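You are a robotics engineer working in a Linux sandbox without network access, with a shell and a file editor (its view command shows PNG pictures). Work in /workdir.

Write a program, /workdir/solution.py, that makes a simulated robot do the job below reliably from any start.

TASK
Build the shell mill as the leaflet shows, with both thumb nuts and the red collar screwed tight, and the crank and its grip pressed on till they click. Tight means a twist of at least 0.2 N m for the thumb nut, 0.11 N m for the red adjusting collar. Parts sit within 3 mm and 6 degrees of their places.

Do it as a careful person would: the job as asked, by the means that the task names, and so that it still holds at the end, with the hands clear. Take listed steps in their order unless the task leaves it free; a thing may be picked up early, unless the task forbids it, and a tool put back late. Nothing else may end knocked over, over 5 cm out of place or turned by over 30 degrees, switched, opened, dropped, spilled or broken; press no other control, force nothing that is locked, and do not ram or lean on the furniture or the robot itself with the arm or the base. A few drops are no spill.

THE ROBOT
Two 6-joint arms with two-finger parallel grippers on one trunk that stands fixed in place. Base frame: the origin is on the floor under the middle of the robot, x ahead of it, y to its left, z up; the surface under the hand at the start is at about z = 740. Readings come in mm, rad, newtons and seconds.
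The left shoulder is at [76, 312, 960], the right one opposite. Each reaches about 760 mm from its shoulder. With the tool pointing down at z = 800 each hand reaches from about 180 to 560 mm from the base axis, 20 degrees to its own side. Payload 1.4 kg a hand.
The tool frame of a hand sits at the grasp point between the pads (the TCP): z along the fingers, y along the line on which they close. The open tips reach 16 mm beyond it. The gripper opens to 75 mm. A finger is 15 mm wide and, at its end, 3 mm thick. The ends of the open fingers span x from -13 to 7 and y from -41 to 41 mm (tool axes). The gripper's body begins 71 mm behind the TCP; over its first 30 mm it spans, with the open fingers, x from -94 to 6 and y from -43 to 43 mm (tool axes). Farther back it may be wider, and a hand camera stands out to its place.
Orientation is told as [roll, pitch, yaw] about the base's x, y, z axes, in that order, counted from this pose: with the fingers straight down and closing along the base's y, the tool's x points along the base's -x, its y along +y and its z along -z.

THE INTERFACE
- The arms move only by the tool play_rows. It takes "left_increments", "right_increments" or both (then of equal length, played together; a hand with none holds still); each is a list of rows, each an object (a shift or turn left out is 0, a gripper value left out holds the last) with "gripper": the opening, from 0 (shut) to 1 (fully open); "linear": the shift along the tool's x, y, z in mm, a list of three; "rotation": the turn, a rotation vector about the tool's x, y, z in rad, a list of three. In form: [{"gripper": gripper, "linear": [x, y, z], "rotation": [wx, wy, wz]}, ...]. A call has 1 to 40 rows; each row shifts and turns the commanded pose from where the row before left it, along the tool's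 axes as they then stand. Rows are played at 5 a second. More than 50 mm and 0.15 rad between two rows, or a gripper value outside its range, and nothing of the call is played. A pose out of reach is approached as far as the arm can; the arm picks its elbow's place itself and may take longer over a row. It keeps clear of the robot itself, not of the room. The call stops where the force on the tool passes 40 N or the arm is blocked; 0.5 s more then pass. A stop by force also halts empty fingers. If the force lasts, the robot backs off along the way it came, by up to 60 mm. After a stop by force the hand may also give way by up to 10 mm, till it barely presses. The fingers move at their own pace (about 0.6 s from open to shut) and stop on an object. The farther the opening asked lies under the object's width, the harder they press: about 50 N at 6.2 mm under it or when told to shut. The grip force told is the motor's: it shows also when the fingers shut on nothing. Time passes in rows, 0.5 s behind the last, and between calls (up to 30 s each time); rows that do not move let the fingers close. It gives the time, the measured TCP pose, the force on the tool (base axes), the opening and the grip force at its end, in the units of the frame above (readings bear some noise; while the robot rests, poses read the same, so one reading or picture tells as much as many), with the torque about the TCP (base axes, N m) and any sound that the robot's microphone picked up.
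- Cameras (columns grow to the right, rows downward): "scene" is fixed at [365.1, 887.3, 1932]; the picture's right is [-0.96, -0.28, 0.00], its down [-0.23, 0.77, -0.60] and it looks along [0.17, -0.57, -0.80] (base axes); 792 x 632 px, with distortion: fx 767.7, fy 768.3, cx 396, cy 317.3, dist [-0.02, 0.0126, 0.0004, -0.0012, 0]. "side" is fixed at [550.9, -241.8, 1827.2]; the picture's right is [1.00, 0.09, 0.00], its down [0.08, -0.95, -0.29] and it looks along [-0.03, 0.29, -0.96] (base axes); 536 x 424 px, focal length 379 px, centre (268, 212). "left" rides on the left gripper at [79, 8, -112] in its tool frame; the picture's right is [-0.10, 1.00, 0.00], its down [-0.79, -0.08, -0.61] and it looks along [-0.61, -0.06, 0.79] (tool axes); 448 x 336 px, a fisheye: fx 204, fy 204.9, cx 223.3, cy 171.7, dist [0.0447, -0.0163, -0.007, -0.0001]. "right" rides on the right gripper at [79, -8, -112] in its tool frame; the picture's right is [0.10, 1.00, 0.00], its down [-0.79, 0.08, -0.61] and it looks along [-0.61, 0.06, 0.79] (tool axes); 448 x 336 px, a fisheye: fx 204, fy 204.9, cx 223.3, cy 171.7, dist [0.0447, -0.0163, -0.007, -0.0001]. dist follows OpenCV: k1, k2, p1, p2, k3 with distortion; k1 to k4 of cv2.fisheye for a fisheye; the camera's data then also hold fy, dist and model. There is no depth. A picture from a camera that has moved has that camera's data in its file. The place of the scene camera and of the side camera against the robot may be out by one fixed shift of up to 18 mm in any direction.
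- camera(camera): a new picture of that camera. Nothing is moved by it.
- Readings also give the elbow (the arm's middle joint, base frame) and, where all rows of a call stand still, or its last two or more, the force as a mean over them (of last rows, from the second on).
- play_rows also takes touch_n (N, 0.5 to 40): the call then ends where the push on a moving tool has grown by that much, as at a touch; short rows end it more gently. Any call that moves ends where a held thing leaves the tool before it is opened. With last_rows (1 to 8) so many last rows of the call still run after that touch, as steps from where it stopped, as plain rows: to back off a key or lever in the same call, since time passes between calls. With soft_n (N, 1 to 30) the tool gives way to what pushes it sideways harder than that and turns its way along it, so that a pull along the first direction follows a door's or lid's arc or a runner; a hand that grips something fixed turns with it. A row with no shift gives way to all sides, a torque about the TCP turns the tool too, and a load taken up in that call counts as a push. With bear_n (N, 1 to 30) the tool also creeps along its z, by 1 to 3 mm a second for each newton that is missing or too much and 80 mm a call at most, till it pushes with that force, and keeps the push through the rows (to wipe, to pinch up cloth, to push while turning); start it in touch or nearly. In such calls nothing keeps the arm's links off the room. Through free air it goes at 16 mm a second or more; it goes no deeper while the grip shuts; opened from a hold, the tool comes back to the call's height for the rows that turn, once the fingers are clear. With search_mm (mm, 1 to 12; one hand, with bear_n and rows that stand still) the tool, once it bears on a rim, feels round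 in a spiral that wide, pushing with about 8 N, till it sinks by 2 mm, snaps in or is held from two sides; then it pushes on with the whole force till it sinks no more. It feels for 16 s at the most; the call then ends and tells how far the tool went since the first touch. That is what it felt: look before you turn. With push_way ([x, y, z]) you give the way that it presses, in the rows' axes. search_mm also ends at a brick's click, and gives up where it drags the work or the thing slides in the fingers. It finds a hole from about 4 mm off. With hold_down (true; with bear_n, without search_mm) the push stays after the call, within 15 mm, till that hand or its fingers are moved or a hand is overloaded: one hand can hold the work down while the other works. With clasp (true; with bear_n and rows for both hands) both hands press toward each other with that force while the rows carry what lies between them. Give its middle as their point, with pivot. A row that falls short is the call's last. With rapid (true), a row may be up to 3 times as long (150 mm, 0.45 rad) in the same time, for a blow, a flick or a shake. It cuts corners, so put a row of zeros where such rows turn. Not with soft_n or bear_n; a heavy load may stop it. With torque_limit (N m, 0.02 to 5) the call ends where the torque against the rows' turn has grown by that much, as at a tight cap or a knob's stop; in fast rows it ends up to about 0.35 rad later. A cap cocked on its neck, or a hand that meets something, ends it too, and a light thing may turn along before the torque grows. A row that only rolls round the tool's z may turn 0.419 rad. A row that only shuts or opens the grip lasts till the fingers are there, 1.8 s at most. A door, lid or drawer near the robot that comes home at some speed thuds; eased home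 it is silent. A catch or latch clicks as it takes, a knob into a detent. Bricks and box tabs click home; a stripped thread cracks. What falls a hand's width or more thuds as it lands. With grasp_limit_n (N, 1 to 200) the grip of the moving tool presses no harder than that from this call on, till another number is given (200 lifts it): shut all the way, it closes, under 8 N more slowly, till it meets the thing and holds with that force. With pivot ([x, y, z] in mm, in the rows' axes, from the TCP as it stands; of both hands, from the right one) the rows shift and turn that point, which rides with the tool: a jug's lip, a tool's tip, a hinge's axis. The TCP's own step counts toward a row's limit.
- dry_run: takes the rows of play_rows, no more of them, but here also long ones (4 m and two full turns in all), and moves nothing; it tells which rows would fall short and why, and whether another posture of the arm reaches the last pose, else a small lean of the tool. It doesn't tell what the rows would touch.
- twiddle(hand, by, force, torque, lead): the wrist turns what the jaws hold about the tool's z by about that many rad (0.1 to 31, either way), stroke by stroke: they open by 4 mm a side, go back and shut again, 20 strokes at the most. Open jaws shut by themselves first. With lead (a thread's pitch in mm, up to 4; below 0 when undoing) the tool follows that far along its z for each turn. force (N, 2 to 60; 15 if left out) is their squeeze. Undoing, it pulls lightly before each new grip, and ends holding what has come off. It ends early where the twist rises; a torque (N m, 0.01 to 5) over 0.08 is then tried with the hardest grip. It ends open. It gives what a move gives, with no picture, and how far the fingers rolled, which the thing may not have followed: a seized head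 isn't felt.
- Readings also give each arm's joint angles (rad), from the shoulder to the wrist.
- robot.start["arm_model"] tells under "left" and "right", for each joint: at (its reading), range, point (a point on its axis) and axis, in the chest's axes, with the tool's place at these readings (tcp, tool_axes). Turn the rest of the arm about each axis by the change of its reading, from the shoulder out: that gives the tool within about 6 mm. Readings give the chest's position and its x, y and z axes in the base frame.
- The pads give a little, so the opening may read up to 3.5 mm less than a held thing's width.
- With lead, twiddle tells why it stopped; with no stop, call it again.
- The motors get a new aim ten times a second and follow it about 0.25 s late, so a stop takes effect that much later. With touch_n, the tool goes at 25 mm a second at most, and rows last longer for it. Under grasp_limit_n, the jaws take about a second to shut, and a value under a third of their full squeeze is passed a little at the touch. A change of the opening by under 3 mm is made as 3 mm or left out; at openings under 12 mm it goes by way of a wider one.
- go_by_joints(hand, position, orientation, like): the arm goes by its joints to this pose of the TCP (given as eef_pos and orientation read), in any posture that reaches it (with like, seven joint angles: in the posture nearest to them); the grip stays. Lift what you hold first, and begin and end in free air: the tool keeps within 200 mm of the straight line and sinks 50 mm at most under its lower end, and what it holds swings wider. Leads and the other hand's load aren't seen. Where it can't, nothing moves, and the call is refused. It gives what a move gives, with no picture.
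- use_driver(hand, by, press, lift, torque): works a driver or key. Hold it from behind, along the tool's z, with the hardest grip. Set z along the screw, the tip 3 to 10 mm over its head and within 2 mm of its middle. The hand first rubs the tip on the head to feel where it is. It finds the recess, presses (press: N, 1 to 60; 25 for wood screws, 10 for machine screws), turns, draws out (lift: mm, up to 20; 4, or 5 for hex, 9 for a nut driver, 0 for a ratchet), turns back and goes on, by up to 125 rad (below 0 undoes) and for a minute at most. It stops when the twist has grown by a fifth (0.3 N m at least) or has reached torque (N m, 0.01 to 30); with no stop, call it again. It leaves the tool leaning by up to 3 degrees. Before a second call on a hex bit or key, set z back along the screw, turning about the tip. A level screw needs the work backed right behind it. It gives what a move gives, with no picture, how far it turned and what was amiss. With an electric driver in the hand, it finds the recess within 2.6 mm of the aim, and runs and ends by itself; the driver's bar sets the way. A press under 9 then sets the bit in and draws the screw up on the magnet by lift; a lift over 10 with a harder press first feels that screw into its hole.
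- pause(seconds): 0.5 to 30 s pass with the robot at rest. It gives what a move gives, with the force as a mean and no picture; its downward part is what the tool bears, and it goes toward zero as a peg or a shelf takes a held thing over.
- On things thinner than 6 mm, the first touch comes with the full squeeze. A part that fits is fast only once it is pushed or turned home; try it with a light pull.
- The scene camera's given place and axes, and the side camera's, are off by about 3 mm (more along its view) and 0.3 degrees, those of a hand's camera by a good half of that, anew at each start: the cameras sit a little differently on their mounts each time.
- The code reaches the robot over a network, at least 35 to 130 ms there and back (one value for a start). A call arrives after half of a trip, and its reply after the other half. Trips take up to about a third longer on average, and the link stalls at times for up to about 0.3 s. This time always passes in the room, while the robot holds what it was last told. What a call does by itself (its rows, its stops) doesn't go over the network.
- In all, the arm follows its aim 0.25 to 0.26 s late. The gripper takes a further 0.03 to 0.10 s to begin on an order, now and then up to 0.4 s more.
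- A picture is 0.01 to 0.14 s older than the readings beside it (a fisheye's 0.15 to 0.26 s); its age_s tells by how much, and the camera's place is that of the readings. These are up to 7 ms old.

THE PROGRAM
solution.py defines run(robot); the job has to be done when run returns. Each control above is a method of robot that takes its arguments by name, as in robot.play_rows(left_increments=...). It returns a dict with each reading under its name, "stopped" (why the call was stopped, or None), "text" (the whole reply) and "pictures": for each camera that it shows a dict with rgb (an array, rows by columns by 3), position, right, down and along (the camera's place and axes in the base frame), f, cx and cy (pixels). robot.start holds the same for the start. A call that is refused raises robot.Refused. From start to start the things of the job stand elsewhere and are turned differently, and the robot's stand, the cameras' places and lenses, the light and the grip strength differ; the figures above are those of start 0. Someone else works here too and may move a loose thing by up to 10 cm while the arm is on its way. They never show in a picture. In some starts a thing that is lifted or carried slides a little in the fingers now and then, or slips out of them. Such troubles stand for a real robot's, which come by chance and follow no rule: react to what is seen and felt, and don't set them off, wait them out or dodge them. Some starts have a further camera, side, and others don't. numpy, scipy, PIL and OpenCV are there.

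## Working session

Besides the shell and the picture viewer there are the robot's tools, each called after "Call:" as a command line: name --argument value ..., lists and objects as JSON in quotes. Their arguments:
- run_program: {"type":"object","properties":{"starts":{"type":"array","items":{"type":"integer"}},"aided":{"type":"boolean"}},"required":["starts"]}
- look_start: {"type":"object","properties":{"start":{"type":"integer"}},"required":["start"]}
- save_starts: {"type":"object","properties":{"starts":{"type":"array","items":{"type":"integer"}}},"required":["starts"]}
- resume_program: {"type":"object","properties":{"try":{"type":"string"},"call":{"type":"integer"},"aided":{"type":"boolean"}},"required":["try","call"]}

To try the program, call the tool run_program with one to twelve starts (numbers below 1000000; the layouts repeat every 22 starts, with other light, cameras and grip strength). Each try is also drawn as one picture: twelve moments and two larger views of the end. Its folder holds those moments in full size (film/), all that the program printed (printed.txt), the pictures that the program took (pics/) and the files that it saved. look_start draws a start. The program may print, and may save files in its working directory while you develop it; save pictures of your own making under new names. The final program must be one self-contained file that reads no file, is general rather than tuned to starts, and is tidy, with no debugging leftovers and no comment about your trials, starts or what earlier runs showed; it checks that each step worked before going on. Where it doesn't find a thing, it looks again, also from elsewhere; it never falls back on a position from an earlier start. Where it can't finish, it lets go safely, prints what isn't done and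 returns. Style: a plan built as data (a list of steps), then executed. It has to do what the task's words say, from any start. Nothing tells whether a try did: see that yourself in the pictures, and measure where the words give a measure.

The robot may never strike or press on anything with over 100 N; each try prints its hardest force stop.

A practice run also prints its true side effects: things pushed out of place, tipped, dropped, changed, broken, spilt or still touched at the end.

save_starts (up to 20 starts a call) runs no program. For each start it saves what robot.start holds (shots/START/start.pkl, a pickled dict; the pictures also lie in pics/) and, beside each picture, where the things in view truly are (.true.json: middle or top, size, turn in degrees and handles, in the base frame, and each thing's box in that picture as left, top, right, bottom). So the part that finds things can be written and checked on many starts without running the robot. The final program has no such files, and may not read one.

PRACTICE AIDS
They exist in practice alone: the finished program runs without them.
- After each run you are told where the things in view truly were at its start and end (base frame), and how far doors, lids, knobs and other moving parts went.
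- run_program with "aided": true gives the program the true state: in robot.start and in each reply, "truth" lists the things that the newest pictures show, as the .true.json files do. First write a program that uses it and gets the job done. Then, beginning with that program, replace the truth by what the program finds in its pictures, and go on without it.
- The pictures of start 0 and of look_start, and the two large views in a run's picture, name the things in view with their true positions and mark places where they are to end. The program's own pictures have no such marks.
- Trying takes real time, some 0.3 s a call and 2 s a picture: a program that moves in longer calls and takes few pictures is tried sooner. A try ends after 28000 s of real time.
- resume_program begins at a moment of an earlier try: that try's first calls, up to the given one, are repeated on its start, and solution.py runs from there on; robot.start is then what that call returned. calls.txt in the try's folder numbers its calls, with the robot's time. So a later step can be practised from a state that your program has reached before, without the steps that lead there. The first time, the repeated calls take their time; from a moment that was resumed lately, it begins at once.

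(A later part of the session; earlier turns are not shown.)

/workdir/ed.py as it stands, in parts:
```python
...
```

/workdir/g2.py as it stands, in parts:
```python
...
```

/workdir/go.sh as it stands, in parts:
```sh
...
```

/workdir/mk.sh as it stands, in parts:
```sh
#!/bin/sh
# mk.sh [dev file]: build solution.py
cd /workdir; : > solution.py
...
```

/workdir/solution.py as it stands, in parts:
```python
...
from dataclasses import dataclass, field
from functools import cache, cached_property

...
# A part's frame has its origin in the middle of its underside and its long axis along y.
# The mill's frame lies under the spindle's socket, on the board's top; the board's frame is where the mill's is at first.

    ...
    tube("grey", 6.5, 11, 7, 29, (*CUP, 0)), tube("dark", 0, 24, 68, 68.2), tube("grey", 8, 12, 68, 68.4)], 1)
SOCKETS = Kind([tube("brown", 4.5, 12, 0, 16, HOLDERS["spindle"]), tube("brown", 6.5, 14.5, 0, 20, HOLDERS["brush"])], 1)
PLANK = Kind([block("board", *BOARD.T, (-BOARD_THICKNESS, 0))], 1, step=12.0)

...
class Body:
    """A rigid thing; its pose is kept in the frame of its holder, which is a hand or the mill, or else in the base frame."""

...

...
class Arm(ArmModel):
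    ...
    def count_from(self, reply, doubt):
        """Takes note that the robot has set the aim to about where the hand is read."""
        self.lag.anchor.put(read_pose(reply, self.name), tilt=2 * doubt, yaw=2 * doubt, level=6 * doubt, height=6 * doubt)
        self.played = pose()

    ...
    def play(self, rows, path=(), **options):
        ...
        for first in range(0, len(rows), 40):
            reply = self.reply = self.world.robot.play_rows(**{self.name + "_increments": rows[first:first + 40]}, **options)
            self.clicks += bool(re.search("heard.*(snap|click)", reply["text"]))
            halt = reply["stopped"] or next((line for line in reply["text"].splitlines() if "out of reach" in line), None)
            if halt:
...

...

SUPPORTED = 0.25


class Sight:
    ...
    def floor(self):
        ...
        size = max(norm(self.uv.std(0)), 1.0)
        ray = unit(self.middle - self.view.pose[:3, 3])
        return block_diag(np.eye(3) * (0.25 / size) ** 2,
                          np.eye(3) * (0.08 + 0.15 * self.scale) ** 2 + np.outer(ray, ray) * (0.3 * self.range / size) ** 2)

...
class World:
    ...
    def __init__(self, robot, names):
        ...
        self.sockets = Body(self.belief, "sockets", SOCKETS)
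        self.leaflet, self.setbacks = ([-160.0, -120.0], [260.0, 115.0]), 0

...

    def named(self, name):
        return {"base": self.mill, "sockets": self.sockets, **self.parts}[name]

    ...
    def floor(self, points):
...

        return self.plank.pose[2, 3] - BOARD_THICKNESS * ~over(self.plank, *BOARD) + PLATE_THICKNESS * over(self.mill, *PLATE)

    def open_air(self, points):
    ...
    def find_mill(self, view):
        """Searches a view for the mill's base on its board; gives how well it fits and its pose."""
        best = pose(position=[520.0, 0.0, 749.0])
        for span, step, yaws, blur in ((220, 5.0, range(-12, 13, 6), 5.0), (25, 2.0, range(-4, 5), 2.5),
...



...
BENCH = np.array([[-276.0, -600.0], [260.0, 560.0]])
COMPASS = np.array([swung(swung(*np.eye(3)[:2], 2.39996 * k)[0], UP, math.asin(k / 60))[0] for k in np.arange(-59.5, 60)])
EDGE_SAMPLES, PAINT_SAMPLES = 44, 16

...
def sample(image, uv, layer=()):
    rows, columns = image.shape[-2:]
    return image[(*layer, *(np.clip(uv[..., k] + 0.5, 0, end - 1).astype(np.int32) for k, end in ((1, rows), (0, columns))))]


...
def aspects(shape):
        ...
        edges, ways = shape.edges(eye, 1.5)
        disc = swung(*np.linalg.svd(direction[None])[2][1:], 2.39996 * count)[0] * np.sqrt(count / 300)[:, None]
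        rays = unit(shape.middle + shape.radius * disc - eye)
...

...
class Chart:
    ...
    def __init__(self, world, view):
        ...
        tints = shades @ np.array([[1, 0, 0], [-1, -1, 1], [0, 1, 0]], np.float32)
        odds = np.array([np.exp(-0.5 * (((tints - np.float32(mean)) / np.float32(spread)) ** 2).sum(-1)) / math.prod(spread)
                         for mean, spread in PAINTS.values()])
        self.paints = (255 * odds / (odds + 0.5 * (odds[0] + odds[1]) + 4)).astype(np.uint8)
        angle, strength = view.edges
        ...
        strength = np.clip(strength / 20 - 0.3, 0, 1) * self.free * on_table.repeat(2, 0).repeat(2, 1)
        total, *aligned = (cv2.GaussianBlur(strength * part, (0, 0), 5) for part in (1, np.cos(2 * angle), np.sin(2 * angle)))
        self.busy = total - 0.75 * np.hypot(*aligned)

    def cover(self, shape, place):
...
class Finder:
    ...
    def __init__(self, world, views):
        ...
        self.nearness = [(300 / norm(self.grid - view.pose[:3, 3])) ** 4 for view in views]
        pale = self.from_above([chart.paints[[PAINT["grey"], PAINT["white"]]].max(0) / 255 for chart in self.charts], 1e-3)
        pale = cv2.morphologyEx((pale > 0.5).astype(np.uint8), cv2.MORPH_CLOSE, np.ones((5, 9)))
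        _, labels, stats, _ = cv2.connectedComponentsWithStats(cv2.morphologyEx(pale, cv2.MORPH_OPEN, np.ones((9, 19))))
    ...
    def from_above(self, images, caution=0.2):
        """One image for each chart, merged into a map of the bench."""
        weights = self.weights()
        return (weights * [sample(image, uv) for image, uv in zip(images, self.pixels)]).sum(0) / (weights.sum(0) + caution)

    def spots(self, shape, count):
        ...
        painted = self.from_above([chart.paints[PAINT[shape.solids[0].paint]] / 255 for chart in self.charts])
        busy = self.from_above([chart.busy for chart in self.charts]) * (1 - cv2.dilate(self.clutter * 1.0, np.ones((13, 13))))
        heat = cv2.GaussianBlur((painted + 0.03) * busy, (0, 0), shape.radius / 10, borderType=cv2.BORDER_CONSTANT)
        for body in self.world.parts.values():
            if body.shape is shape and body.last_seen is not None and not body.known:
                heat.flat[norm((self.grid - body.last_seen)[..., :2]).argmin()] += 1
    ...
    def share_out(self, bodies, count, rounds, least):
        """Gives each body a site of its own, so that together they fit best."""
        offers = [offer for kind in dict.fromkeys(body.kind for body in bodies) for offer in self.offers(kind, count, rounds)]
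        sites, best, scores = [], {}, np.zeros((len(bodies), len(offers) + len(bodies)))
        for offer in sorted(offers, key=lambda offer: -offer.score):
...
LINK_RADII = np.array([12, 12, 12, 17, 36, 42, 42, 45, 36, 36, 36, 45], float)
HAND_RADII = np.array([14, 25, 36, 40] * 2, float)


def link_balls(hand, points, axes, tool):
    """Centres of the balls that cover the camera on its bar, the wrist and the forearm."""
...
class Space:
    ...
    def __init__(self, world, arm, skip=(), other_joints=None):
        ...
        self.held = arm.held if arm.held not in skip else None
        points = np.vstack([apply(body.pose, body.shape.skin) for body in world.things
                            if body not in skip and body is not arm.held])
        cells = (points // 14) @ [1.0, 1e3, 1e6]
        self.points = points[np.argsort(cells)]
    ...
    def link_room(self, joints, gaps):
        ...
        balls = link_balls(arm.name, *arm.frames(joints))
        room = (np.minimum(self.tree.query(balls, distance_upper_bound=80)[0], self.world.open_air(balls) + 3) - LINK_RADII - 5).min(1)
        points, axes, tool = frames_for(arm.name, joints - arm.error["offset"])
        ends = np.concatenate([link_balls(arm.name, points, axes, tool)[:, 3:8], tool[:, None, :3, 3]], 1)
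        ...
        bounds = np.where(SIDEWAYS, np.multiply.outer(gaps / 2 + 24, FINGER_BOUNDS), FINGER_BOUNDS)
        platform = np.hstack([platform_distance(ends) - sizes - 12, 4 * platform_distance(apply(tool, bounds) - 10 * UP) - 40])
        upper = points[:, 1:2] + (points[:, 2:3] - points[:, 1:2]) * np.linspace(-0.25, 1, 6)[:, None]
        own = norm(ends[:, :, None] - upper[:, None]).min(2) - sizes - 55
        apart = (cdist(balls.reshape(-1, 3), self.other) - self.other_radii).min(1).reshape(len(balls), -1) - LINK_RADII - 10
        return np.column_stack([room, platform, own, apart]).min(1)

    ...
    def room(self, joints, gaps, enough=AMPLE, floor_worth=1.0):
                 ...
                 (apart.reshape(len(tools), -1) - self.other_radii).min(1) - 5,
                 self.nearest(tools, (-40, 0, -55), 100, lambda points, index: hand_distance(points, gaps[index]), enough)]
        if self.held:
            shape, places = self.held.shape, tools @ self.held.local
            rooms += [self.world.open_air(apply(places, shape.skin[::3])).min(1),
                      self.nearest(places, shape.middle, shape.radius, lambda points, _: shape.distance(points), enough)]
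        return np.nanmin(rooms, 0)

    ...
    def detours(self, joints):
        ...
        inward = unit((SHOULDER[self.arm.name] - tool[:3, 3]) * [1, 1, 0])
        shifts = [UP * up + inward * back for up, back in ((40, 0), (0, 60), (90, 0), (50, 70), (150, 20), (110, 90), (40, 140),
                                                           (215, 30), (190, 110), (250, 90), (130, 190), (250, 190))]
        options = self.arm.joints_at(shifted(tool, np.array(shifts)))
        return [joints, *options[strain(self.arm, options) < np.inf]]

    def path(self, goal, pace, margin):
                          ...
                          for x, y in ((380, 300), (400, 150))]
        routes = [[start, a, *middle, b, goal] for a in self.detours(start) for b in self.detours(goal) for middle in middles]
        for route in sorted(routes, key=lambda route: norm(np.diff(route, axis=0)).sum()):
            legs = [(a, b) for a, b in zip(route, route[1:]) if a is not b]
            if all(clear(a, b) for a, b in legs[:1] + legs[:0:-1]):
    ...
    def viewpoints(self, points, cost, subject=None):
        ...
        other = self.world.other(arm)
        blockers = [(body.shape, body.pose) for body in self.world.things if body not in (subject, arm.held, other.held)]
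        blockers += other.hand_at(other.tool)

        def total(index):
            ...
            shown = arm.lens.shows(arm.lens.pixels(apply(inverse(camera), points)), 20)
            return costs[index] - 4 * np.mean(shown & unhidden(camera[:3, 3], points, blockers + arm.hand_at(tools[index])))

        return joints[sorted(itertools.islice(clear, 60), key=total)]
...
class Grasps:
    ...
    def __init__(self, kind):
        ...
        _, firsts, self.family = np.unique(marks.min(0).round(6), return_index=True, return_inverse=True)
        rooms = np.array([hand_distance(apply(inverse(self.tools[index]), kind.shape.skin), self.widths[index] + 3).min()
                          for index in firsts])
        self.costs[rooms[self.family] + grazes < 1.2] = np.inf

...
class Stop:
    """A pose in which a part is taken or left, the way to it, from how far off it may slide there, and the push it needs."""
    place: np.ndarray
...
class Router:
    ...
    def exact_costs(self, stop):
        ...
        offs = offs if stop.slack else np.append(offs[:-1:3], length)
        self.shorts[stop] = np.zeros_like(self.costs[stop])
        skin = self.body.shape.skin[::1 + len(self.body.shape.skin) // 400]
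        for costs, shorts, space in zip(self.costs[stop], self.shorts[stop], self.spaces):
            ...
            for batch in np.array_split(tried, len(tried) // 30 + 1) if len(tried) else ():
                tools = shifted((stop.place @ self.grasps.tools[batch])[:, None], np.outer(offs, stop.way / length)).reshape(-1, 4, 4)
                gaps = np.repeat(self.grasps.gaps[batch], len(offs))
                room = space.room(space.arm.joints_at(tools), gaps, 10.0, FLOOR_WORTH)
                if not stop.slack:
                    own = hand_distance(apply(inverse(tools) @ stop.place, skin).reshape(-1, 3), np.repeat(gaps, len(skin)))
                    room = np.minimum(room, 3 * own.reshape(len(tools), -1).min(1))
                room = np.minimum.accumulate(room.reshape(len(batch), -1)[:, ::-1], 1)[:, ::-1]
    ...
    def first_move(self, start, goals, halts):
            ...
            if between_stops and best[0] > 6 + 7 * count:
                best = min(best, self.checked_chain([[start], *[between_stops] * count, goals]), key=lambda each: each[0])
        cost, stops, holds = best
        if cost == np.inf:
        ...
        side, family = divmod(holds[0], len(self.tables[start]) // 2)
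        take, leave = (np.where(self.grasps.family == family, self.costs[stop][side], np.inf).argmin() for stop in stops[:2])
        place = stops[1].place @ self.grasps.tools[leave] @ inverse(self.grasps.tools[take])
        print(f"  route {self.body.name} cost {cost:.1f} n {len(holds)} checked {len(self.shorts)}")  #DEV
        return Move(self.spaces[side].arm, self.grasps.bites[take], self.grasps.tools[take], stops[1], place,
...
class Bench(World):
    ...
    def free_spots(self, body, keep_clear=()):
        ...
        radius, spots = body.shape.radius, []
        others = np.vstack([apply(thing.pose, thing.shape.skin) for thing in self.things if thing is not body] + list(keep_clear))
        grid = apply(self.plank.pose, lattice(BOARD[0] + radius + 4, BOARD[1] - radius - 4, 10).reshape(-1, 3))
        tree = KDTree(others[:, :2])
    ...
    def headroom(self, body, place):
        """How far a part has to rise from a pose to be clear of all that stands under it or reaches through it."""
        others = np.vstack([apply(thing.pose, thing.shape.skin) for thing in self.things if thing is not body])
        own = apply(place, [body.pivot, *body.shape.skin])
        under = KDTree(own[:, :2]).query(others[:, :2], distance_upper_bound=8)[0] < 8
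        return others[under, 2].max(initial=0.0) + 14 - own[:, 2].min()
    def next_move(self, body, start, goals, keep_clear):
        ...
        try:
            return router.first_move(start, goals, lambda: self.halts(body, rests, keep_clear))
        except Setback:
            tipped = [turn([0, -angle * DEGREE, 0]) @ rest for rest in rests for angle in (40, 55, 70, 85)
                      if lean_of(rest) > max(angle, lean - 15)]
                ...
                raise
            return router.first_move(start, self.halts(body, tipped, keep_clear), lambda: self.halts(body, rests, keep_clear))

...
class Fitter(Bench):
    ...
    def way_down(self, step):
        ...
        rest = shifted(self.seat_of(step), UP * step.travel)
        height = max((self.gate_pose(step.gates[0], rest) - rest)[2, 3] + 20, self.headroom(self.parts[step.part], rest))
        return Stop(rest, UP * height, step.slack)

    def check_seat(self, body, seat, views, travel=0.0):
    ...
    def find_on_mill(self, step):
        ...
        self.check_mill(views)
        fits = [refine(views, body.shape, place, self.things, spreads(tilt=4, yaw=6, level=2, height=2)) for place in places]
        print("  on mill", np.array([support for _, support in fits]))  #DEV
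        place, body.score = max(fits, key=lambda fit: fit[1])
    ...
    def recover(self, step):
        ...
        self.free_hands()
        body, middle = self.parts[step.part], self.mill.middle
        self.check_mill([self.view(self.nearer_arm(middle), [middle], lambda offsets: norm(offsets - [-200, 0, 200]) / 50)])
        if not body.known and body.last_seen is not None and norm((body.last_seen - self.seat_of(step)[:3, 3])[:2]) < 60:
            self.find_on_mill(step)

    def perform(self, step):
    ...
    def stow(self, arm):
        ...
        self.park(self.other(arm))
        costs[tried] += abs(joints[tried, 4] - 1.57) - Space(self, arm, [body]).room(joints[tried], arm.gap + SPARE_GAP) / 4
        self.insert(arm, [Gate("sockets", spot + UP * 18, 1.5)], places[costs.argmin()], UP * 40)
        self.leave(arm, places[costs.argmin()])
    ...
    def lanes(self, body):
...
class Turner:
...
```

```bash
cd /workdir && cat src/kin.py src/cam.py; grep -nE '^(class|def|#|    def|[A-Z_]+ =)|"""' src/geo.py
```

```text
# ---------------------------------------------------------------- poses and arm kinematics

UP = np.array([0.0, 0.0, 1.0])
DEGREE = math.pi / 180
DOWN_POSE = np.diag([-1.0, 1.0, -1.0])
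SIDE = {"left": 1.0, "right": -1.0}
SHOULDER = {hand: np.array([60.0, 300.0 * side, 960.0]) for hand, side in SIDE.items()}
UPPER, FORE, FORE_ANGLE = 264.0, math.hypot(245.0, 60.0), math.atan2(60.0, 245.0)
WRIST, HAND, CRANKED = 74.0, 166.3, 44.0
JOINT_LOW = np.array([-2.583, -1.536, 0.035, -1.536, 0.035, -2.059])
JOINT_HIGH = np.array([3.019, 2.059, 3.054, 1.536, 3.107, 2.059])


def norm(v):
    return np.linalg.norm(v, axis=-1)


def dot(a, b):
    return (a * b).sum(-1)


def unit(v):
    return np.asarray(v, float) / np.maximum(norm(v), 1e-12)[..., None]


def turn(vector):
    return Rotation.from_rotvec(np.array(vector, float)).as_matrix()


def turn_vector(matrix):
    return Rotation.from_matrix(matrix[..., :3, :3]).as_rotvec()


def yawed(angle):
    return turn(np.multiply.outer(angle, UP))


def pose(rotation=np.eye(3), position=(0.0, 0.0, 0.0)):
    out = np.zeros(np.broadcast_shapes(np.shape(rotation)[:-2], np.shape(position)[:-1]) + (4, 4))
    out[..., :3, :3], out[..., :3, 3], out[..., 3, 3] = rotation, position, 1.0
    return out


def shifted(place, shift):
    return pose(place[..., :3, :3], place[..., :3, 3] + shift)


def turned(place, vector, about):
    """The pose turned by a rotation vector round a point."""
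    rotation = turn(vector)
    return pose(rotation, about - rotation @ about) @ place


def inverse(place):
    back = np.swapaxes(place[..., :3, :3], -1, -2)
    return pose(back, -(back @ place[..., :3, 3:])[..., 0])


def apply(place, points):
    """Points carried by a pose; with several poses, one set of points for each."""
    origin = place[:3, 3] if place.ndim == 2 else place[..., None, :3, 3]
    return np.asarray(points, float) @ np.swapaxes(place[..., :3, :3], -1, -2) + origin


def between(start, end, count):
    """Evenly spaced poses after start, up to and with end."""
    share = np.arange(1, count + 1)[:, None] / count
    rotations = start[:3, :3] @ turn(share * turn_vector(inverse(start) @ end))
    return pose(rotations, start[:3, 3] + share * (end[:3, 3] - start[:3, 3]))


def attitude(heading, pitch):
    """Tool axes with level jaws, the fingers leaning by pitch from straight down toward heading."""
    return yawed(heading) @ turn(np.multiply.outer(pitch, [0.0, -1.0, 0.0])) @ DOWN_POSE


def swung(first, second, angle):
    """Two square axes turned in their own plane."""
    c, s = np.cos(angle)[..., None], np.sin(angle)[..., None]
    return c * first + s * second, c * second - s * first


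def joints_for(hand, tool):
    """The six joint angles for tool poses; NaN where a pose lies beyond the arm's length."""
    side, x, z = SIDE[hand], tool[..., :3, 0], tool[..., :3, 2]
    wrist = tool[..., :3, 3] - CRANKED * x - HAND * z - SHOULDER[hand]
    azimuth = np.arctan2(wrist[..., 1], wrist[..., 0])
    out, across = swung(*np.eye(3)[:2], azimuth)
    dip = np.arctan2(-z[..., 2], dot(z, out))
    r, h = dot(wrist, out) - 20.0 - WRIST * np.cos(dip), wrist[..., 2] + WRIST * np.sin(dip)
    c = (r * r + h * h - UPPER ** 2 - FORE ** 2) / (2 * UPPER * FORE)
    bend = np.arccos(np.where(abs(c) < 1, c, np.nan))
    shoulder = np.arctan2(r, h) - np.arctan2(FORE * np.sin(bend), UPPER + FORE * c)
    swing = np.arcsin(np.clip(dot(z, across), -1, 1))
    normal = swung(out, -UP, dip)[1]
    roll = np.arctan2(dot(np.cross(normal, x), z), dot(normal, x))
    return np.stack([-side * azimuth, shoulder, bend + FORE_ANGLE, dip - shoulder - bend - FORE_ANGLE + math.pi / 2,
                     math.pi / 2 + side * swing, -side * roll], -1)


def frames_for(hand, joints):
    """A point on each joint's axis, the axes, and the tool's pose."""
    side, q = SIDE[hand], np.moveaxis(joints, -1, 0)
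    out, across = swung(*np.eye(3)[:2], -side * q[0])
    points = [SHOULDER[hand] + 0.0 * out, SHOULDER[hand] + 20.0 * out]
    over, ahead = UP, out
    for angle, length, rise in ((q[1], 0.0, UPPER), (q[2] - math.pi / 2, 245.0, 60.0), (q[3], WRIST, 0.0)):
        over, ahead = swung(over, ahead, angle)
        points.append(points[-1] + length * ahead + rise * over)
    ahead, sideways = swung(ahead, across, side * (q[4] - math.pi / 2))
    sideways, back = swung(sideways, over, -side * q[5])
    axes = [0.0 * out - side * UP, across, across, across, side * over, -side * ahead]
    tool = pose(np.stack([-back, sideways, ahead], -1), points[-1] + HAND * ahead - CRANKED * back)
    return np.stack(points + points[-1:], -2), np.stack(axes, -2), tool


def tool_for(hand, joints):
    return frames_for(hand, joints)[2]


# ---------------------------------------------------------------- pictures

BLURS = (5.0, 2.5, 1.2)


class View:
    """A picture with its lens and the pose of its camera (x right, y down, z along)."""

    def __init__(self, name, picture):
        self.name = name
        self.rgb = np.ascontiguousarray(picture["rgb"])
        axes = np.column_stack([picture["right"], picture["down"], picture["along"]])
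        self.told = pose(Rotation.from_matrix(axes).as_matrix(), picture["position"])
        self.pose, self.hands, self.supports = self.told.copy(), [], {}
        self.focal = np.array([picture["f"], picture.get("fy", picture["f"])], float)
        self.centre = np.array([picture["cx"], picture["cy"]], float)
        self.fisheye = picture.get("model") == "fisheye"
        self.dist = np.array(picture.get("dist", np.zeros(5)), float)

    def pixels(self, points):
        """Where points given in the camera's axes fall in the picture."""
        k, xy, z = self.dist, points[..., :2], points[..., 2]
        if self.fisheye:
            r = np.maximum(np.hypot(xy[..., 0], xy[..., 1]), 1e-9)
            t = np.arctan2(r, z)
            s = np.minimum(t * t, 1.9)
            flat = xy * (t * (1 + s * (k[0] + s * (k[1] + s * (k[2] + s * k[3])))) / r)[..., None]
        else:
            x, y = xy[..., 0] / np.maximum(z, 1.0), xy[..., 1] / np.maximum(z, 1.0)
            s = np.minimum(x * x + y * y, 1.5)
            gain = 1 + s * (k[0] + s * (k[1] + s * k[4]))
            flat = np.stack([x * gain + 2 * k[2] * x * y + k[3] * (s + 2 * x * x),
                             y * gain + 2 * k[3] * x * y + k[2] * (s + 2 * y * y)], -1)
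        return flat * self.focal + self.centre

    def rays(self, pixels):
        """Unit directions, in the camera's axes, of the rays through pixels."""
        k, flat = self.dist, (np.asarray(pixels, float) - self.centre) / self.focal
        if self.fisheye:
            bent = np.maximum(np.hypot(flat[..., 0], flat[..., 1]), 1e-9)
            t = bent
            for _ in range(5):
                s = np.minimum(t * t, 1.9)
                t = bent / (1 + s * (k[0] + s * (k[1] + s * (k[2] + s * k[3]))))
            return np.concatenate([flat * (np.sin(t) / bent)[..., None], np.cos(t)[..., None]], -1)
        ray = np.concatenate([flat, np.ones_like(flat[..., :1])], -1)
        for _ in range(4):
            ray[..., :2] += flat - (self.pixels(ray) - self.centre) / self.focal
        return unit(ray)

    def project(self, points):
        return self.pixels(apply(inverse(self.pose), points))

    def slopes(self, points):
        """The pixels of base-frame points and their change with each coordinate (n x 2 x 3)."""
        uv = self.project(points[:, None] + np.vstack([np.zeros(3), 0.01 * np.eye(3)]))
        return uv[:, 0], (uv[:, 1:] - uv[:, :1]).transpose(0, 2, 1) / 0.01

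    def shows(self, uv, margin=3.0):
        inside = np.all((uv > margin) & (uv < np.array(self.rgb.shape[1::-1]) - 1 - margin), -1)
        return inside & (norm(uv - self.centre) < 221 - margin) if self.fisheye else inside

    @cached_property
    def gradient(self):
        smooth = cv2.GaussianBlur(self.rgb.astype(np.float32), (0, 0), 0.6)
        smooth *= 150.0 / np.percentile(smooth[::4, ::4].mean(-1), 80)
        return [cv2.Scharr(smooth, cv2.CV_32F, 1 - k, k, scale=1 / 32) for k in (0, 1)]

    @property
    def edges(self):
        """The direction and the strength of the colour's change at each pixel."""
        gx, gy = self.gradient
        xx, yy, xy = (np.einsum("ijk,ijk->ij", a, b) for a, b in ((gx, gx), (gy, gy), (gx, gy)))
        return 0.5 * np.arctan2(2 * xy, xx - yy), np.sqrt(xx + yy)

    @cached_property
    def edge_maps(self):
        """For each blur and each of eight directions: how near a matching edge is, less the local clutter."""
        angle, strength = self.edges
        thin = cv2.Canny((10 * strength * np.cos(angle)).astype(np.int16),
                         (10 * strength * np.sin(angle)).astype(np.int16), 60, 110, L2gradient=True) > 0
        weight = thin * np.minimum(strength / 22.0, 1.0)
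        maps = {blur: [] for blur in BLURS}
        for k in range(8):
            layer = (weight * np.clip(3.2 * np.cos(2 * angle - k * math.pi / 4) - 1.7, 0, 1)).astype(np.float32)
            for blur in BLURS:
                near = np.minimum(cv2.GaussianBlur(layer, (0, 0), blur) * (2.5 * blur), 1.0)
                maps[blur].append(near - 0.7 * cv2.blur(near, (int(4 * blur) * 2 + 9,) * 2))
        return {blur: (np.array(layers) * 125).astype(np.int8) for blur, layers in maps.items()}

    def edge_score(self, uv, normals, blur):
        """How well picture edges back each of these edge points, for any number of placings."""
        maps = self.edge_maps[blur]
        _, rows, columns = maps.shape
        layer = np.rint(np.arctan2(normals[..., 1], normals[..., 0]) * 8 / math.pi).astype(np.int32) % 8
        u = np.clip(uv[..., 0] + 0.5, 0, columns - 1).astype(np.int32)
        v = np.clip(uv[..., 1] + 0.5, 0, rows - 1).astype(np.int32)
        return maps.ravel()[(layer * rows + v) * columns + u] / np.float32(125)

    def edge_marks(self, uv, normals, reach):
        """Offsets and weights of the picture's edges that cross each point's normal."""
        steps = np.arange(-reach, reach + 0.1, 0.5)
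        line = (uv[:, None] + steps[:, None] * normals[:, None]).astype(np.float32)
        gx, gy = (cv2.remap(g, line[..., 0], line[..., 1], cv2.INTER_CUBIC) for g in self.gradient)
        nx, ny = normals[:, 0, None, None], normals[:, 1, None, None]
        across, along = np.linalg.norm(gx * nx + gy * ny, axis=-1), np.linalg.norm(gy * nx - gx * ny, axis=-1)
        before, here, after = across[:, :-2], across[:, 1:-1], across[:, 2:]
        peak = (here > before) & (here >= after) & (here > 1.8 * along[:, 1:-1])
        offsets = steps[1:-1] + 0.25 * (after - before) / np.maximum(2 * here - before - after, 1e-6)
        order = np.argsort(-here * peak, axis=1)[:, :4]
        weights = peak * np.clip((here - 5.0) / 15.0, 0, 1)
        return np.take_along_axis(offsets * peak, order, 1), np.take_along_axis(weights, order, 1)

2:# ---------------------------------------------------------------- solids
5:def spaced(start, end, step):
6:    """Points evenly spread along a line, half a step in from its ends."""
12:def circle(radius, step):
13:    """Unit spokes of a circle in the plane z = 0, about a step apart at this radius."""
19:class Lathe:
20:    """A solid of revolution; its outline of (radius, height) runs counter-clockwise."""
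22:    def __init__(self, paint, outline, at=(0.0, 0.0, 0.0), rotation=np.eye(3)):
27:    def distance(self, points):
36:    def creases(self, step):
43:    def skin(self, step):
49:class Hull:
50:    """A convex solid given by its corners."""
52:    def __init__(self, paint, corners):
57:    def distance(self, points):
60:    def creases(self, step):
68:    def skin(self, step):
79:def block(paint, xs, ys, zs, yaw=0.0):
83:class Shape:
84:    """A rigid thing made of lathes and hulls."""
86:    def __init__(self, solids, step=1.5):
101:    def distance(self, points):
104:    def cast(self, eye, rays):
105:        """How far unit rays from the eye go till they meet the shape, and which solid they meet."""
136:    def edges(self, eye, spacing):
137:        """Points and directions of the creases and outlines that the eye sees."""
```

```bash
cd /workdir && python3 - <<'E'
from ed import *
sub('fit','''                self.steer(arm, shifted(place, back * RUN_UP))
''','''                self.steer(arm, shifted(place, back * RUN_UP), free=False)
''')
sub('arm','''        self.lag.anchor.put(read_pose(reply, self.name), tilt=2 * doubt, yaw=2 * doubt, level=6 * doubt, height=6 * doubt)
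''','''        angle, shift = 2 * doubt, 6 * doubt
        self.lag.anchor.put(read_pose(reply, self.name), tilt=angle, yaw=angle, level=shift, height=shift)
''')
sub('arm','''            reply = self.reply = self.world.robot.play_rows(**{self.name + "_increments": rows[first:first + 40]}, **options)
''','''            options[self.name + "_increments"] = rows[first:first + 40]
            reply = self.reply = self.world.robot.play_rows(**options)
''')
sub('arm','''next((line for line in reply["text"].splitlines() if "out of reach" in line), None)''','''" ".join(re.findall(".*out of reach.*", reply["text"]))''')
sub('belief','''"""A rigid thing; its pose is kept in the frame of its holder, which is a hand or the mill, or else in the base frame."""''','''"""A rigid thing; its pose is kept in the frame of its holder (a hand or the mill), or else in the base frame."""''')
sub('find','''COMPASS = np.array([swung(swung(*np.eye(3)[:2], 2.39996 * k)[0], UP, math.asin(k / 60))[0] for k in np.arange(-59.5, 60)])
''','''GOLDEN_ANGLE = 2.39996
COMPASS = np.array([swung(swung(*np.eye(3)[:2], GOLDEN_ANGLE * k)[0], UP, math.asin(k / 60))[0]
                    for k in np.arange(-59.5, 60)])
''')
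sub('find','2.39996 * count','GOLDEN_ANGLE * count')
sub('find','''    rows, columns = image.shape[-2:]
    return image[(*layer, *(np.clip(uv[..., k] + 0.5, 0, end - 1).astype(np.int32) for k, end in ((1, rows), (0, columns))))]
''','''    column, row = (np.clip(uv[..., k] + 0.5, 0, image.shape[-1 - k] - 1).astype(np.int32) for k in (0, 1))
    return image[(*layer, row, column)]
''')
sub('find','''        odds = np.array([np.exp(-0.5 * (((tints - np.float32(mean)) / np.float32(spread)) ** 2).sum(-1)) / math.prod(spread)
                         for mean, spread in PAINTS.values()])
''','''        odds = np.array([np.exp(-0.5 * (((tints - mean) / spread) ** 2).sum(-1)) / spread.prod()
                         for mean, spread in np.float32(list(PAINTS.values()))])
''')
sub('find','''        total, *aligned = (cv2.GaussianBlur(strength * part, (0, 0), 5) for part in (1, np.cos(2 * angle), np.sin(2 * angle)))
''','''        total, *aligned = (cv2.GaussianBlur(strength * part, (0, 0), 5)
                           for part in (1, np.cos(2 * angle), np.sin(2 * angle)))
''')
sub('find','''        pale = self.from_above([chart.paints[[PAINT["grey"], PAINT["white"]]].max(0) / 255 for chart in self.charts], 1e-3)
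''','''        paper = [PAINT["grey"], PAINT["white"]]
        pale = self.from_above([chart.paints[paper].max(0) / 255 for chart in self.charts], 1e-3)
''')
sub('find','''        weights = self.weights()
        return (weights * [sample(image, uv) for image, uv in zip(images, self.pixels)]).sum(0) / (weights.sum(0) + caution)
''','''        weights, values = self.weights(), [sample(image, uv) for image, uv in zip(images, self.pixels)]
        return (weights * values).sum(0) / (weights.sum(0) + caution)
''')
sub('find','''        busy = self.from_above([chart.busy for chart in self.charts]) * (1 - cv2.dilate(self.clutter * 1.0, np.ones((13, 13))))
''','''        uncluttered = 1 - cv2.dilate(self.clutter * 1.0, np.ones((13, 13)))
        busy = self.from_above([chart.busy for chart in self.charts]) * uncluttered
''')
sub('find','''        offers = [offer for kind in dict.fromkeys(body.kind for body in bodies) for offer in self.offers(kind, count, rounds)]
''','''        kinds = dict.fromkeys(body.kind for body in bodies)
        offers = [offer for kind in kinds for offer in self.offers(kind, count, rounds)]
''')
sub('fit','''        height = max((self.gate_pose(step.gates[0], rest) - rest)[2, 3] + 20, self.headroom(self.parts[step.part], rest))
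        return Stop(rest, UP * height, step.slack)
''','''        over_gate = (self.gate_pose(step.gates[0], rest) - rest)[2, 3] + 20
        return Stop(rest, UP * max(over_gate, self.headroom(self.parts[step.part], rest)), step.slack)
''')
sub('fit','''        fits = [refine(views, body.shape, place, self.things, spreads(tilt=4, yaw=6, level=2, height=2)) for place in places]
''','''        doubt = spreads(tilt=4, yaw=6, level=2, height=2)
        fits = [refine(views, body.shape, place, self.things, doubt) for place in places]
''')
sub('fit','''        body, middle = self.parts[step.part], self.mill.middle
        self.check_mill([self.view(self.nearer_arm(middle), [middle], lambda offsets: norm(offsets - [-200, 0, 200]) / 50)])
        if not body.known and body.last_seen is not None and norm((body.last_seen - self.seat_of(step)[:3, 3])[:2]) < 60:
''','''        body, middle = self.parts[step.part], self.mill.middle
        view = self.view(self.nearer_arm(middle), [middle], lambda offsets: norm(offsets - [-200, 0, 200]) / 50)
        self.check_mill([view])
        if body.lost and norm((body.last_seen - self.seat_of(step)[:3, 3])[:2]) < 60:
''')
sub('belief','''    @property
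    def fitted(self):''','''    @property
    def lost(self):
        return self.last_seen is not None and not self.known

    @property
    def fitted(self):''')
sub('find','body.last_seen is not None and not body.known','body.lost')
sub('fit','''        costs[tried] += abs(joints[tried, 4] - 1.57) - Space(self, arm, [body]).room(joints[tried], arm.gap + SPARE_GAP) / 4
''','''        room = Space(self, arm, [body]).room(joints[tried], arm.gap + SPARE_GAP)
        costs[tried] += abs(joints[tried, 4] - 1.57) - room / 4
''')
sub('fit','whose ways tow the part along the table to where it is easy to take','whose ways tow the part to where it is easy to take')
sub('fit','Makes a stroke in a firm grip, twisting ever harder till the part withstands a twist; gives the twists felt.','Twists the part ever harder in a firm grip, till it withstands a twist; gives the twists felt.')
sub('job','''        others = np.vstack([apply(thing.pose, thing.shape.skin) for thing in self.things if thing is not body] + list(keep_clear))
''','''        others = np.vstack([self.surfaces([body]), *keep_clear])
''')
sub('job','''        others = np.vstack([apply(thing.pose, thing.shape.skin) for thing in self.things if thing is not body])
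        own = apply(place, [body.pivot, *body.shape.skin])
''','''        others, own = self.surfaces([body]), apply(place, [body.pivot, *body.shape.skin])
''')
sub('plan','''        points = np.vstack([apply(body.pose, body.shape.skin) for body in world.things
                            if body not in skip and body is not arm.held])
''','''        points = world.surfaces([*skip, arm.held])
''')
sub('sight','''    def named(self, name):''','''    def surfaces(self, skip):
        """Points all over the known things, leaving out some."""
        return np.vstack([apply(body.pose, body.shape.skin) for body in self.things if body not in skip])

    def named(self, name):''')
sub('job','''        try:
            return router.first_move(start, goals, lambda: self.halts(body, rests, keep_clear))
''','''        halts = partial(self.halts, body, rests, keep_clear)
        try:
            return router.first_move(start, goals, halts)
''')
sub('job','keep_clear), lambda: self.halts(body, rests, keep_clear))','keep_clear), halts)')
sub('head','cache, cached_property','cache, cached_property, partial')
sub('parts',"# The mill's frame lies under the spindle's socket, on the board's top; the board's frame is where the mill's is at first.","# The mill's frame lies on its axis, on the board's top; the board's frame is where the mill's is at first.")
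sub('parts','''HOLDERS["spindle"]), tube(''','''HOLDERS["spindle"]),
                tube(''')
sub('plan','''        room = (np.minimum(self.tree.query(balls, distance_upper_bound=80)[0], self.world.open_air(balls) + 3) - LINK_RADII - 5).min(1)
''','''        bench = np.minimum(self.tree.query(balls, distance_upper_bound=80)[0], self.world.open_air(balls) + 3)
''')
sub('plan','''        platform = np.hstack([platform_distance(ends) - sizes - 12, 4 * platform_distance(apply(tool, bounds) - 10 * UP) - 40])
''','''        platform = [platform_distance(ends) - sizes - 12, 4 * platform_distance(apply(tool, bounds) - 10 * UP) - 40]
''')
sub('plan','''.reshape(len(balls), -1) - LINK_RADII - 10
        return np.column_stack([room, platform, own, apart]).min(1)''','''.reshape(len(balls), -1)
        return np.column_stack([bench - LINK_RADII - 5, *platform, own, apart - LINK_RADII - 10]).min(1)''')
sub('plan','''lambda points, index: hand_distance(points, gaps[index]), enough)]''','''lambda points, k: hand_distance(points, gaps[k]), enough)]''')
sub('plan','''            rooms += [self.world.open_air(apply(places, shape.skin[::3])).min(1),
                      self.nearest(places, shape.middle, shape.radius, lambda points, _: shape.distance(points), enough)]
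''','''            around = self.nearest(places, shape.middle, shape.radius, lambda points, _: shape.distance(points), enough)
            rooms += [around, self.world.open_air(apply(places, shape.skin[::3])).min(1)]
''')
cut('plan','        shifts = [UP * up + inward','        return [joints, *options','''        options = self.arm.joints_at(shifted(tool, DETOURS @ [UP, inward]))
''')
sub('plan','''HAND_RADII = np.array([14, 25, 36, 40] * 2, float)
''','''HAND_RADII = np.array([14, 25, 36, 40] * 2, float)
DETOURS = np.array([(40, 0), (0, 60), (90, 0), (50, 70), (150, 20), (110, 90), (40, 140), (215, 30), (190, 110),
                    (250, 90), (130, 190), (250, 190)])
''')
sub('plan','''        routes = [[start, a, *middle, b, goal] for a in self.detours(start) for b in self.detours(goal) for middle in middles]
''','''        routes = [[start, a, *middle, b, goal]
                  for a, b, middle in itertools.product(self.detours(start), self.detours(goal), middles)]
''')
sub('plan','''        blockers = [(body.shape, body.pose) for body in self.world.things if body not in (subject, arm.held, other.held)]
        blockers += other.hand_at(other.tool)
''','''        blockers = other.hand_at(other.tool) + [(body.shape, body.pose) for body in self.world.things
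                                                if body not in (subject, arm.held, other.held)]
''')
sub('plan','''            return costs[index] - 4 * np.mean(shown & unhidden(camera[:3, 3], points, blockers + arm.hand_at(tools[index])))
''','''            shown &= unhidden(camera[:3, 3], points, blockers + arm.hand_at(tools[index]))
            return costs[index] - 4 * shown.mean()
''')
sub('plan','''        rooms = np.array([hand_distance(apply(inverse(self.tools[index]), kind.shape.skin), self.widths[index] + 3).min()
                          for index in firsts])
''','''        rooms = np.array([hand_distance(apply(inverse(tool), kind.shape.skin), width + 3).min()
                          for tool, width in zip(self.tools[firsts], self.widths[firsts])])
''')
sub('plan','A pose in which a part is taken or left, the way to it, from how far off it may slide there, and the push it needs.','Where a part is taken or left, the way there, from how far off it may slide there, and the push it needs.')
sub('plan','''                tools = shifted((stop.place @ self.grasps.tools[batch])[:, None], np.outer(offs, stop.way / length)).reshape(-1, 4, 4)
''','''                tools = shifted((stop.place @ self.grasps.tools[batch])[:, None], shifts).reshape(-1, 4, 4)
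''')
sub('plan','''        self.shorts[stop] = np.zeros_like(self.costs[stop])
''','''        shifts, self.shorts[stop] = np.outer(offs, stop.way / length), np.zeros_like(self.costs[stop])
''')
sub('plan','''                    own = hand_distance(apply(inverse(tools) @ stop.place, skin).reshape(-1, 3), np.repeat(gaps, len(skin)))
''','''                    points = apply(inverse(tools) @ stop.place, skin).reshape(-1, 3)
                    own = hand_distance(points, np.repeat(gaps, len(skin)))
''')
sub('plan','''                best = min(best, self.checked_chain([[start], *[between_stops] * count, goals]), key=lambda each: each[0])
''','''                longer = self.checked_chain([[start], *[between_stops] * count, goals])
                best = longer if longer[0] < best[0] else best
''')
sub('plan','''        take, leave = (np.where(self.grasps.family == family, self.costs[stop][side], np.inf).argmin() for stop in stops[:2])
''','''        take, leave = (np.where(self.grasps.family == family, self.costs[stop][side], np.inf).argmin()
                       for stop in stops[:2])
''')
sub('sight','''        ray = unit(self.middle - self.view.pose[:3, 3])
''','''        depth = unit(self.middle - self.view.pose[:3, 3]) * 0.3 * self.range / size
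''')
sub('sight','np.outer(ray, ray) * (0.3 * self.range / size) ** 2)','np.outer(depth, depth))')
sub('sight','''        return self.plank.pose[2, 3] - BOARD_THICKNESS * ~over(self.plank, *BOARD) + PLATE_THICKNESS * over(self.mill, *PLATE)
''','''        table = self.plank.pose[2, 3] - BOARD_THICKNESS
        return table + BOARD_THICKNESS * over(self.plank, *BOARD) + PLATE_THICKNESS * over(self.mill, *PLATE)
''')
sub('sight','pose(position=[520.0, 0.0, 749.0])','pose(position=WORK_AREA + UP * BOARD_THICKNESS)')
sub('sight','([-160.0, -120.0], [260.0, 115.0]), 0','UNSEEN_LEAFLET, 0')
sub('sight','SUPPORTED = 0.25\n','''SUPPORTED = 0.25  # the least share of a shape's edges that a picture has to show
WORK_AREA = np.array([520.0, 0.0, 740.0])  # the middle of the stretch of table that is searched for the mill
UNSEEN_LEAFLET = ([-160.0, -120.0], [260.0, 115.0])  # how far back (y, x) the hands go till the leaflet is found
''')
E
awk 'length>120 && !/#DEV/{print FILENAME":"FNR": "$0}' src/*.py
cat > fin.sh <<'E'
#!/bin/sh
# final build
cd /workdir; ./mk.sh; python3 - <<'P'
import re
s=''.join(l for l in open('solution.py') if not l.rstrip().endswith('#DEV'))
s=re.sub(r'\n+(# -{20})',r'\n\n\n\1',s).rstrip()+'\n'
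open('solution.py','w').write(s);compile(s,'s','exec');print(len(s.splitlines()),'lines')
P
E
chmod +x fin.sh; ./fin.sh; cat > lint.py <<'E'
import ast,re,collections,builtins,symtable
s=open('solution.py').read();t=ast.parse(s)
cnt=collections.Counter(re.findall(r'[A-Za-z_]\w*',s))
for n in ast.walk(t):
    if isinstance(n,(ast.FunctionDef,ast.ClassDef)):
        if not n.name.startswith('__') and len(re.findall(r'(?<!def )\b'+n.name+r'\b',s))<1: print('unused def',n.name)
    if isinstance(n,ast.FunctionDef):
        st={x.id for x in ast.walk(n) if isinstance(x,ast.Name) and isinstance(x.ctx,ast.Store)}|{a.arg for a in n.args.args}
        ld={x.id for x in ast.walk(n) if isinstance(x,ast.Name) and isinstance(x.ctx,ast.Load)}
        u=st-ld-{'_','self'}
        if u: print('unused local',n.name,u)
loads={x.id for x in ast.walk(t) if isinstance(x,ast.Name) and isinstance(x.ctx,ast.Load)}
al={x.attr for x in ast.walk(t) if isinstance(x,ast.Attribute) and isinstance(x.ctx,ast.Load)}
print('attrs never read',{x.attr for x in ast.walk(t) if isinstance(x,ast.Attribute) and isinstance(x.ctx,ast.Store)}-al)
print('defs never used',{n.name for n in ast.walk(t) if isinstance(n,ast.FunctionDef)}-al-loads)
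top=symtable.symtable(s,'s','exec');G={x.get_name() for x in top.get_symbols() if x.is_assigned() or x.is_imported()}
print('globals never read',G-loads)
def walk(tb):
    for x in tb.get_symbols():
        if x.is_global() and x.get_name() not in G and not hasattr(builtins,x.get_name()): print('undefined',tb.get_name(),x.get_name())
    for c in tb.get_children(): walk(c)
walk(top)
E
python3 lint.py; grep -n "print\|truth" solution.py
```

```text
2664 lines
unused local motion {'lens'}
unused local gather {'step'}
attrs never read {'share'}
defs never used {'screw', 'press'}
globals never read set()
2654:            print("Setback:", trouble)
2664:    print("Not done: " + ", ".join(f"{step.skill} ({step.part})" for step in left) if left else "The mill is built.")
```

```bash
cd /workdir && python3 - <<'E'
from ed import *
sub('sight','        self.share = len(keep) / max(len(points), 1)\n','')
E
grep -n "\.share\b" dev.py sh.py; cat t2.py | head -20; python3 t2.py 036_start23 7 7 2>&1 | tail -3; python3 g2.py | tail -3; cat f4.sh; ./go.sh exp6.py "range(20)" 3500
```

```text
from off import *
def route(r,tag,i):
    w=world(r,tag);s=PLAN[i];b=w.parts[s.part];w.setbacks=0
    for k in range(4):
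        start=Stop(b.pose,UP*max(32,w.headroom(b,b.pose)));g=[w.way_down(s)]
        try: m=w.next_move(b,start,g,())
        except Setback as e: builtins.print(e);break
        builtins.print('   lean',round(lean_of(b.pose)),'->',round(lean_of(m.place)),'take y',(b.pose@m.grasp)[:3,1],'leave y',(m.place@m.grasp)[:3,1],'floor',Space(w,m.arm).floor_room((b.pose@m.grasp)[None],57))
        if m.stop in g: break
        if tipping_of(b.kind,m.place)>4: break
        else: b.put(m.place)
    return w
route(sys.argv[1],sys.argv[2],int(sys.argv[3]))
  route housing cost 9.3 n 1 checked 2
[355]   move left (0, 0, 21) from [ 81. 302.  15.] h5 p48 to [ 0.  0. 68.] h0 p50 short 31.0 cpu 1.7
   lean 2 -> 0 take y [-0.09  1.   -0.01] leave y [-0.  1.  0.] floor [12.9]
[1147] -2 [ 3.   2.6  1.9  1.2  2.9  8.1  9.5 12.  15.6 22.2 19.2 16.8 13.2  7.3  3.   1.7  0.   0.8  2.8  4.4]
[1147] -5 [ 1.5 -1.7 -2.1 -2.2 -0.9  6.8 11.8  9.8  8.   2.3 -1.  -3.6 -4.  -3.7 -2.  -0.5  0.2  1.5  3.6  3.1]
[1147] [-0.  0.  0. -0. -0. -0.]
export OMP_NUM_THREADS=1 OPENBLAS_NUM_THREADS=1; python3 f4.py 0 1 2 3 4 8 > /tmp/a 2>&1 & python3 f4.py 10 11 12 16 18 21 > /tmp/b 2>&1; wait; cat /tmp/a /tmp/b
```

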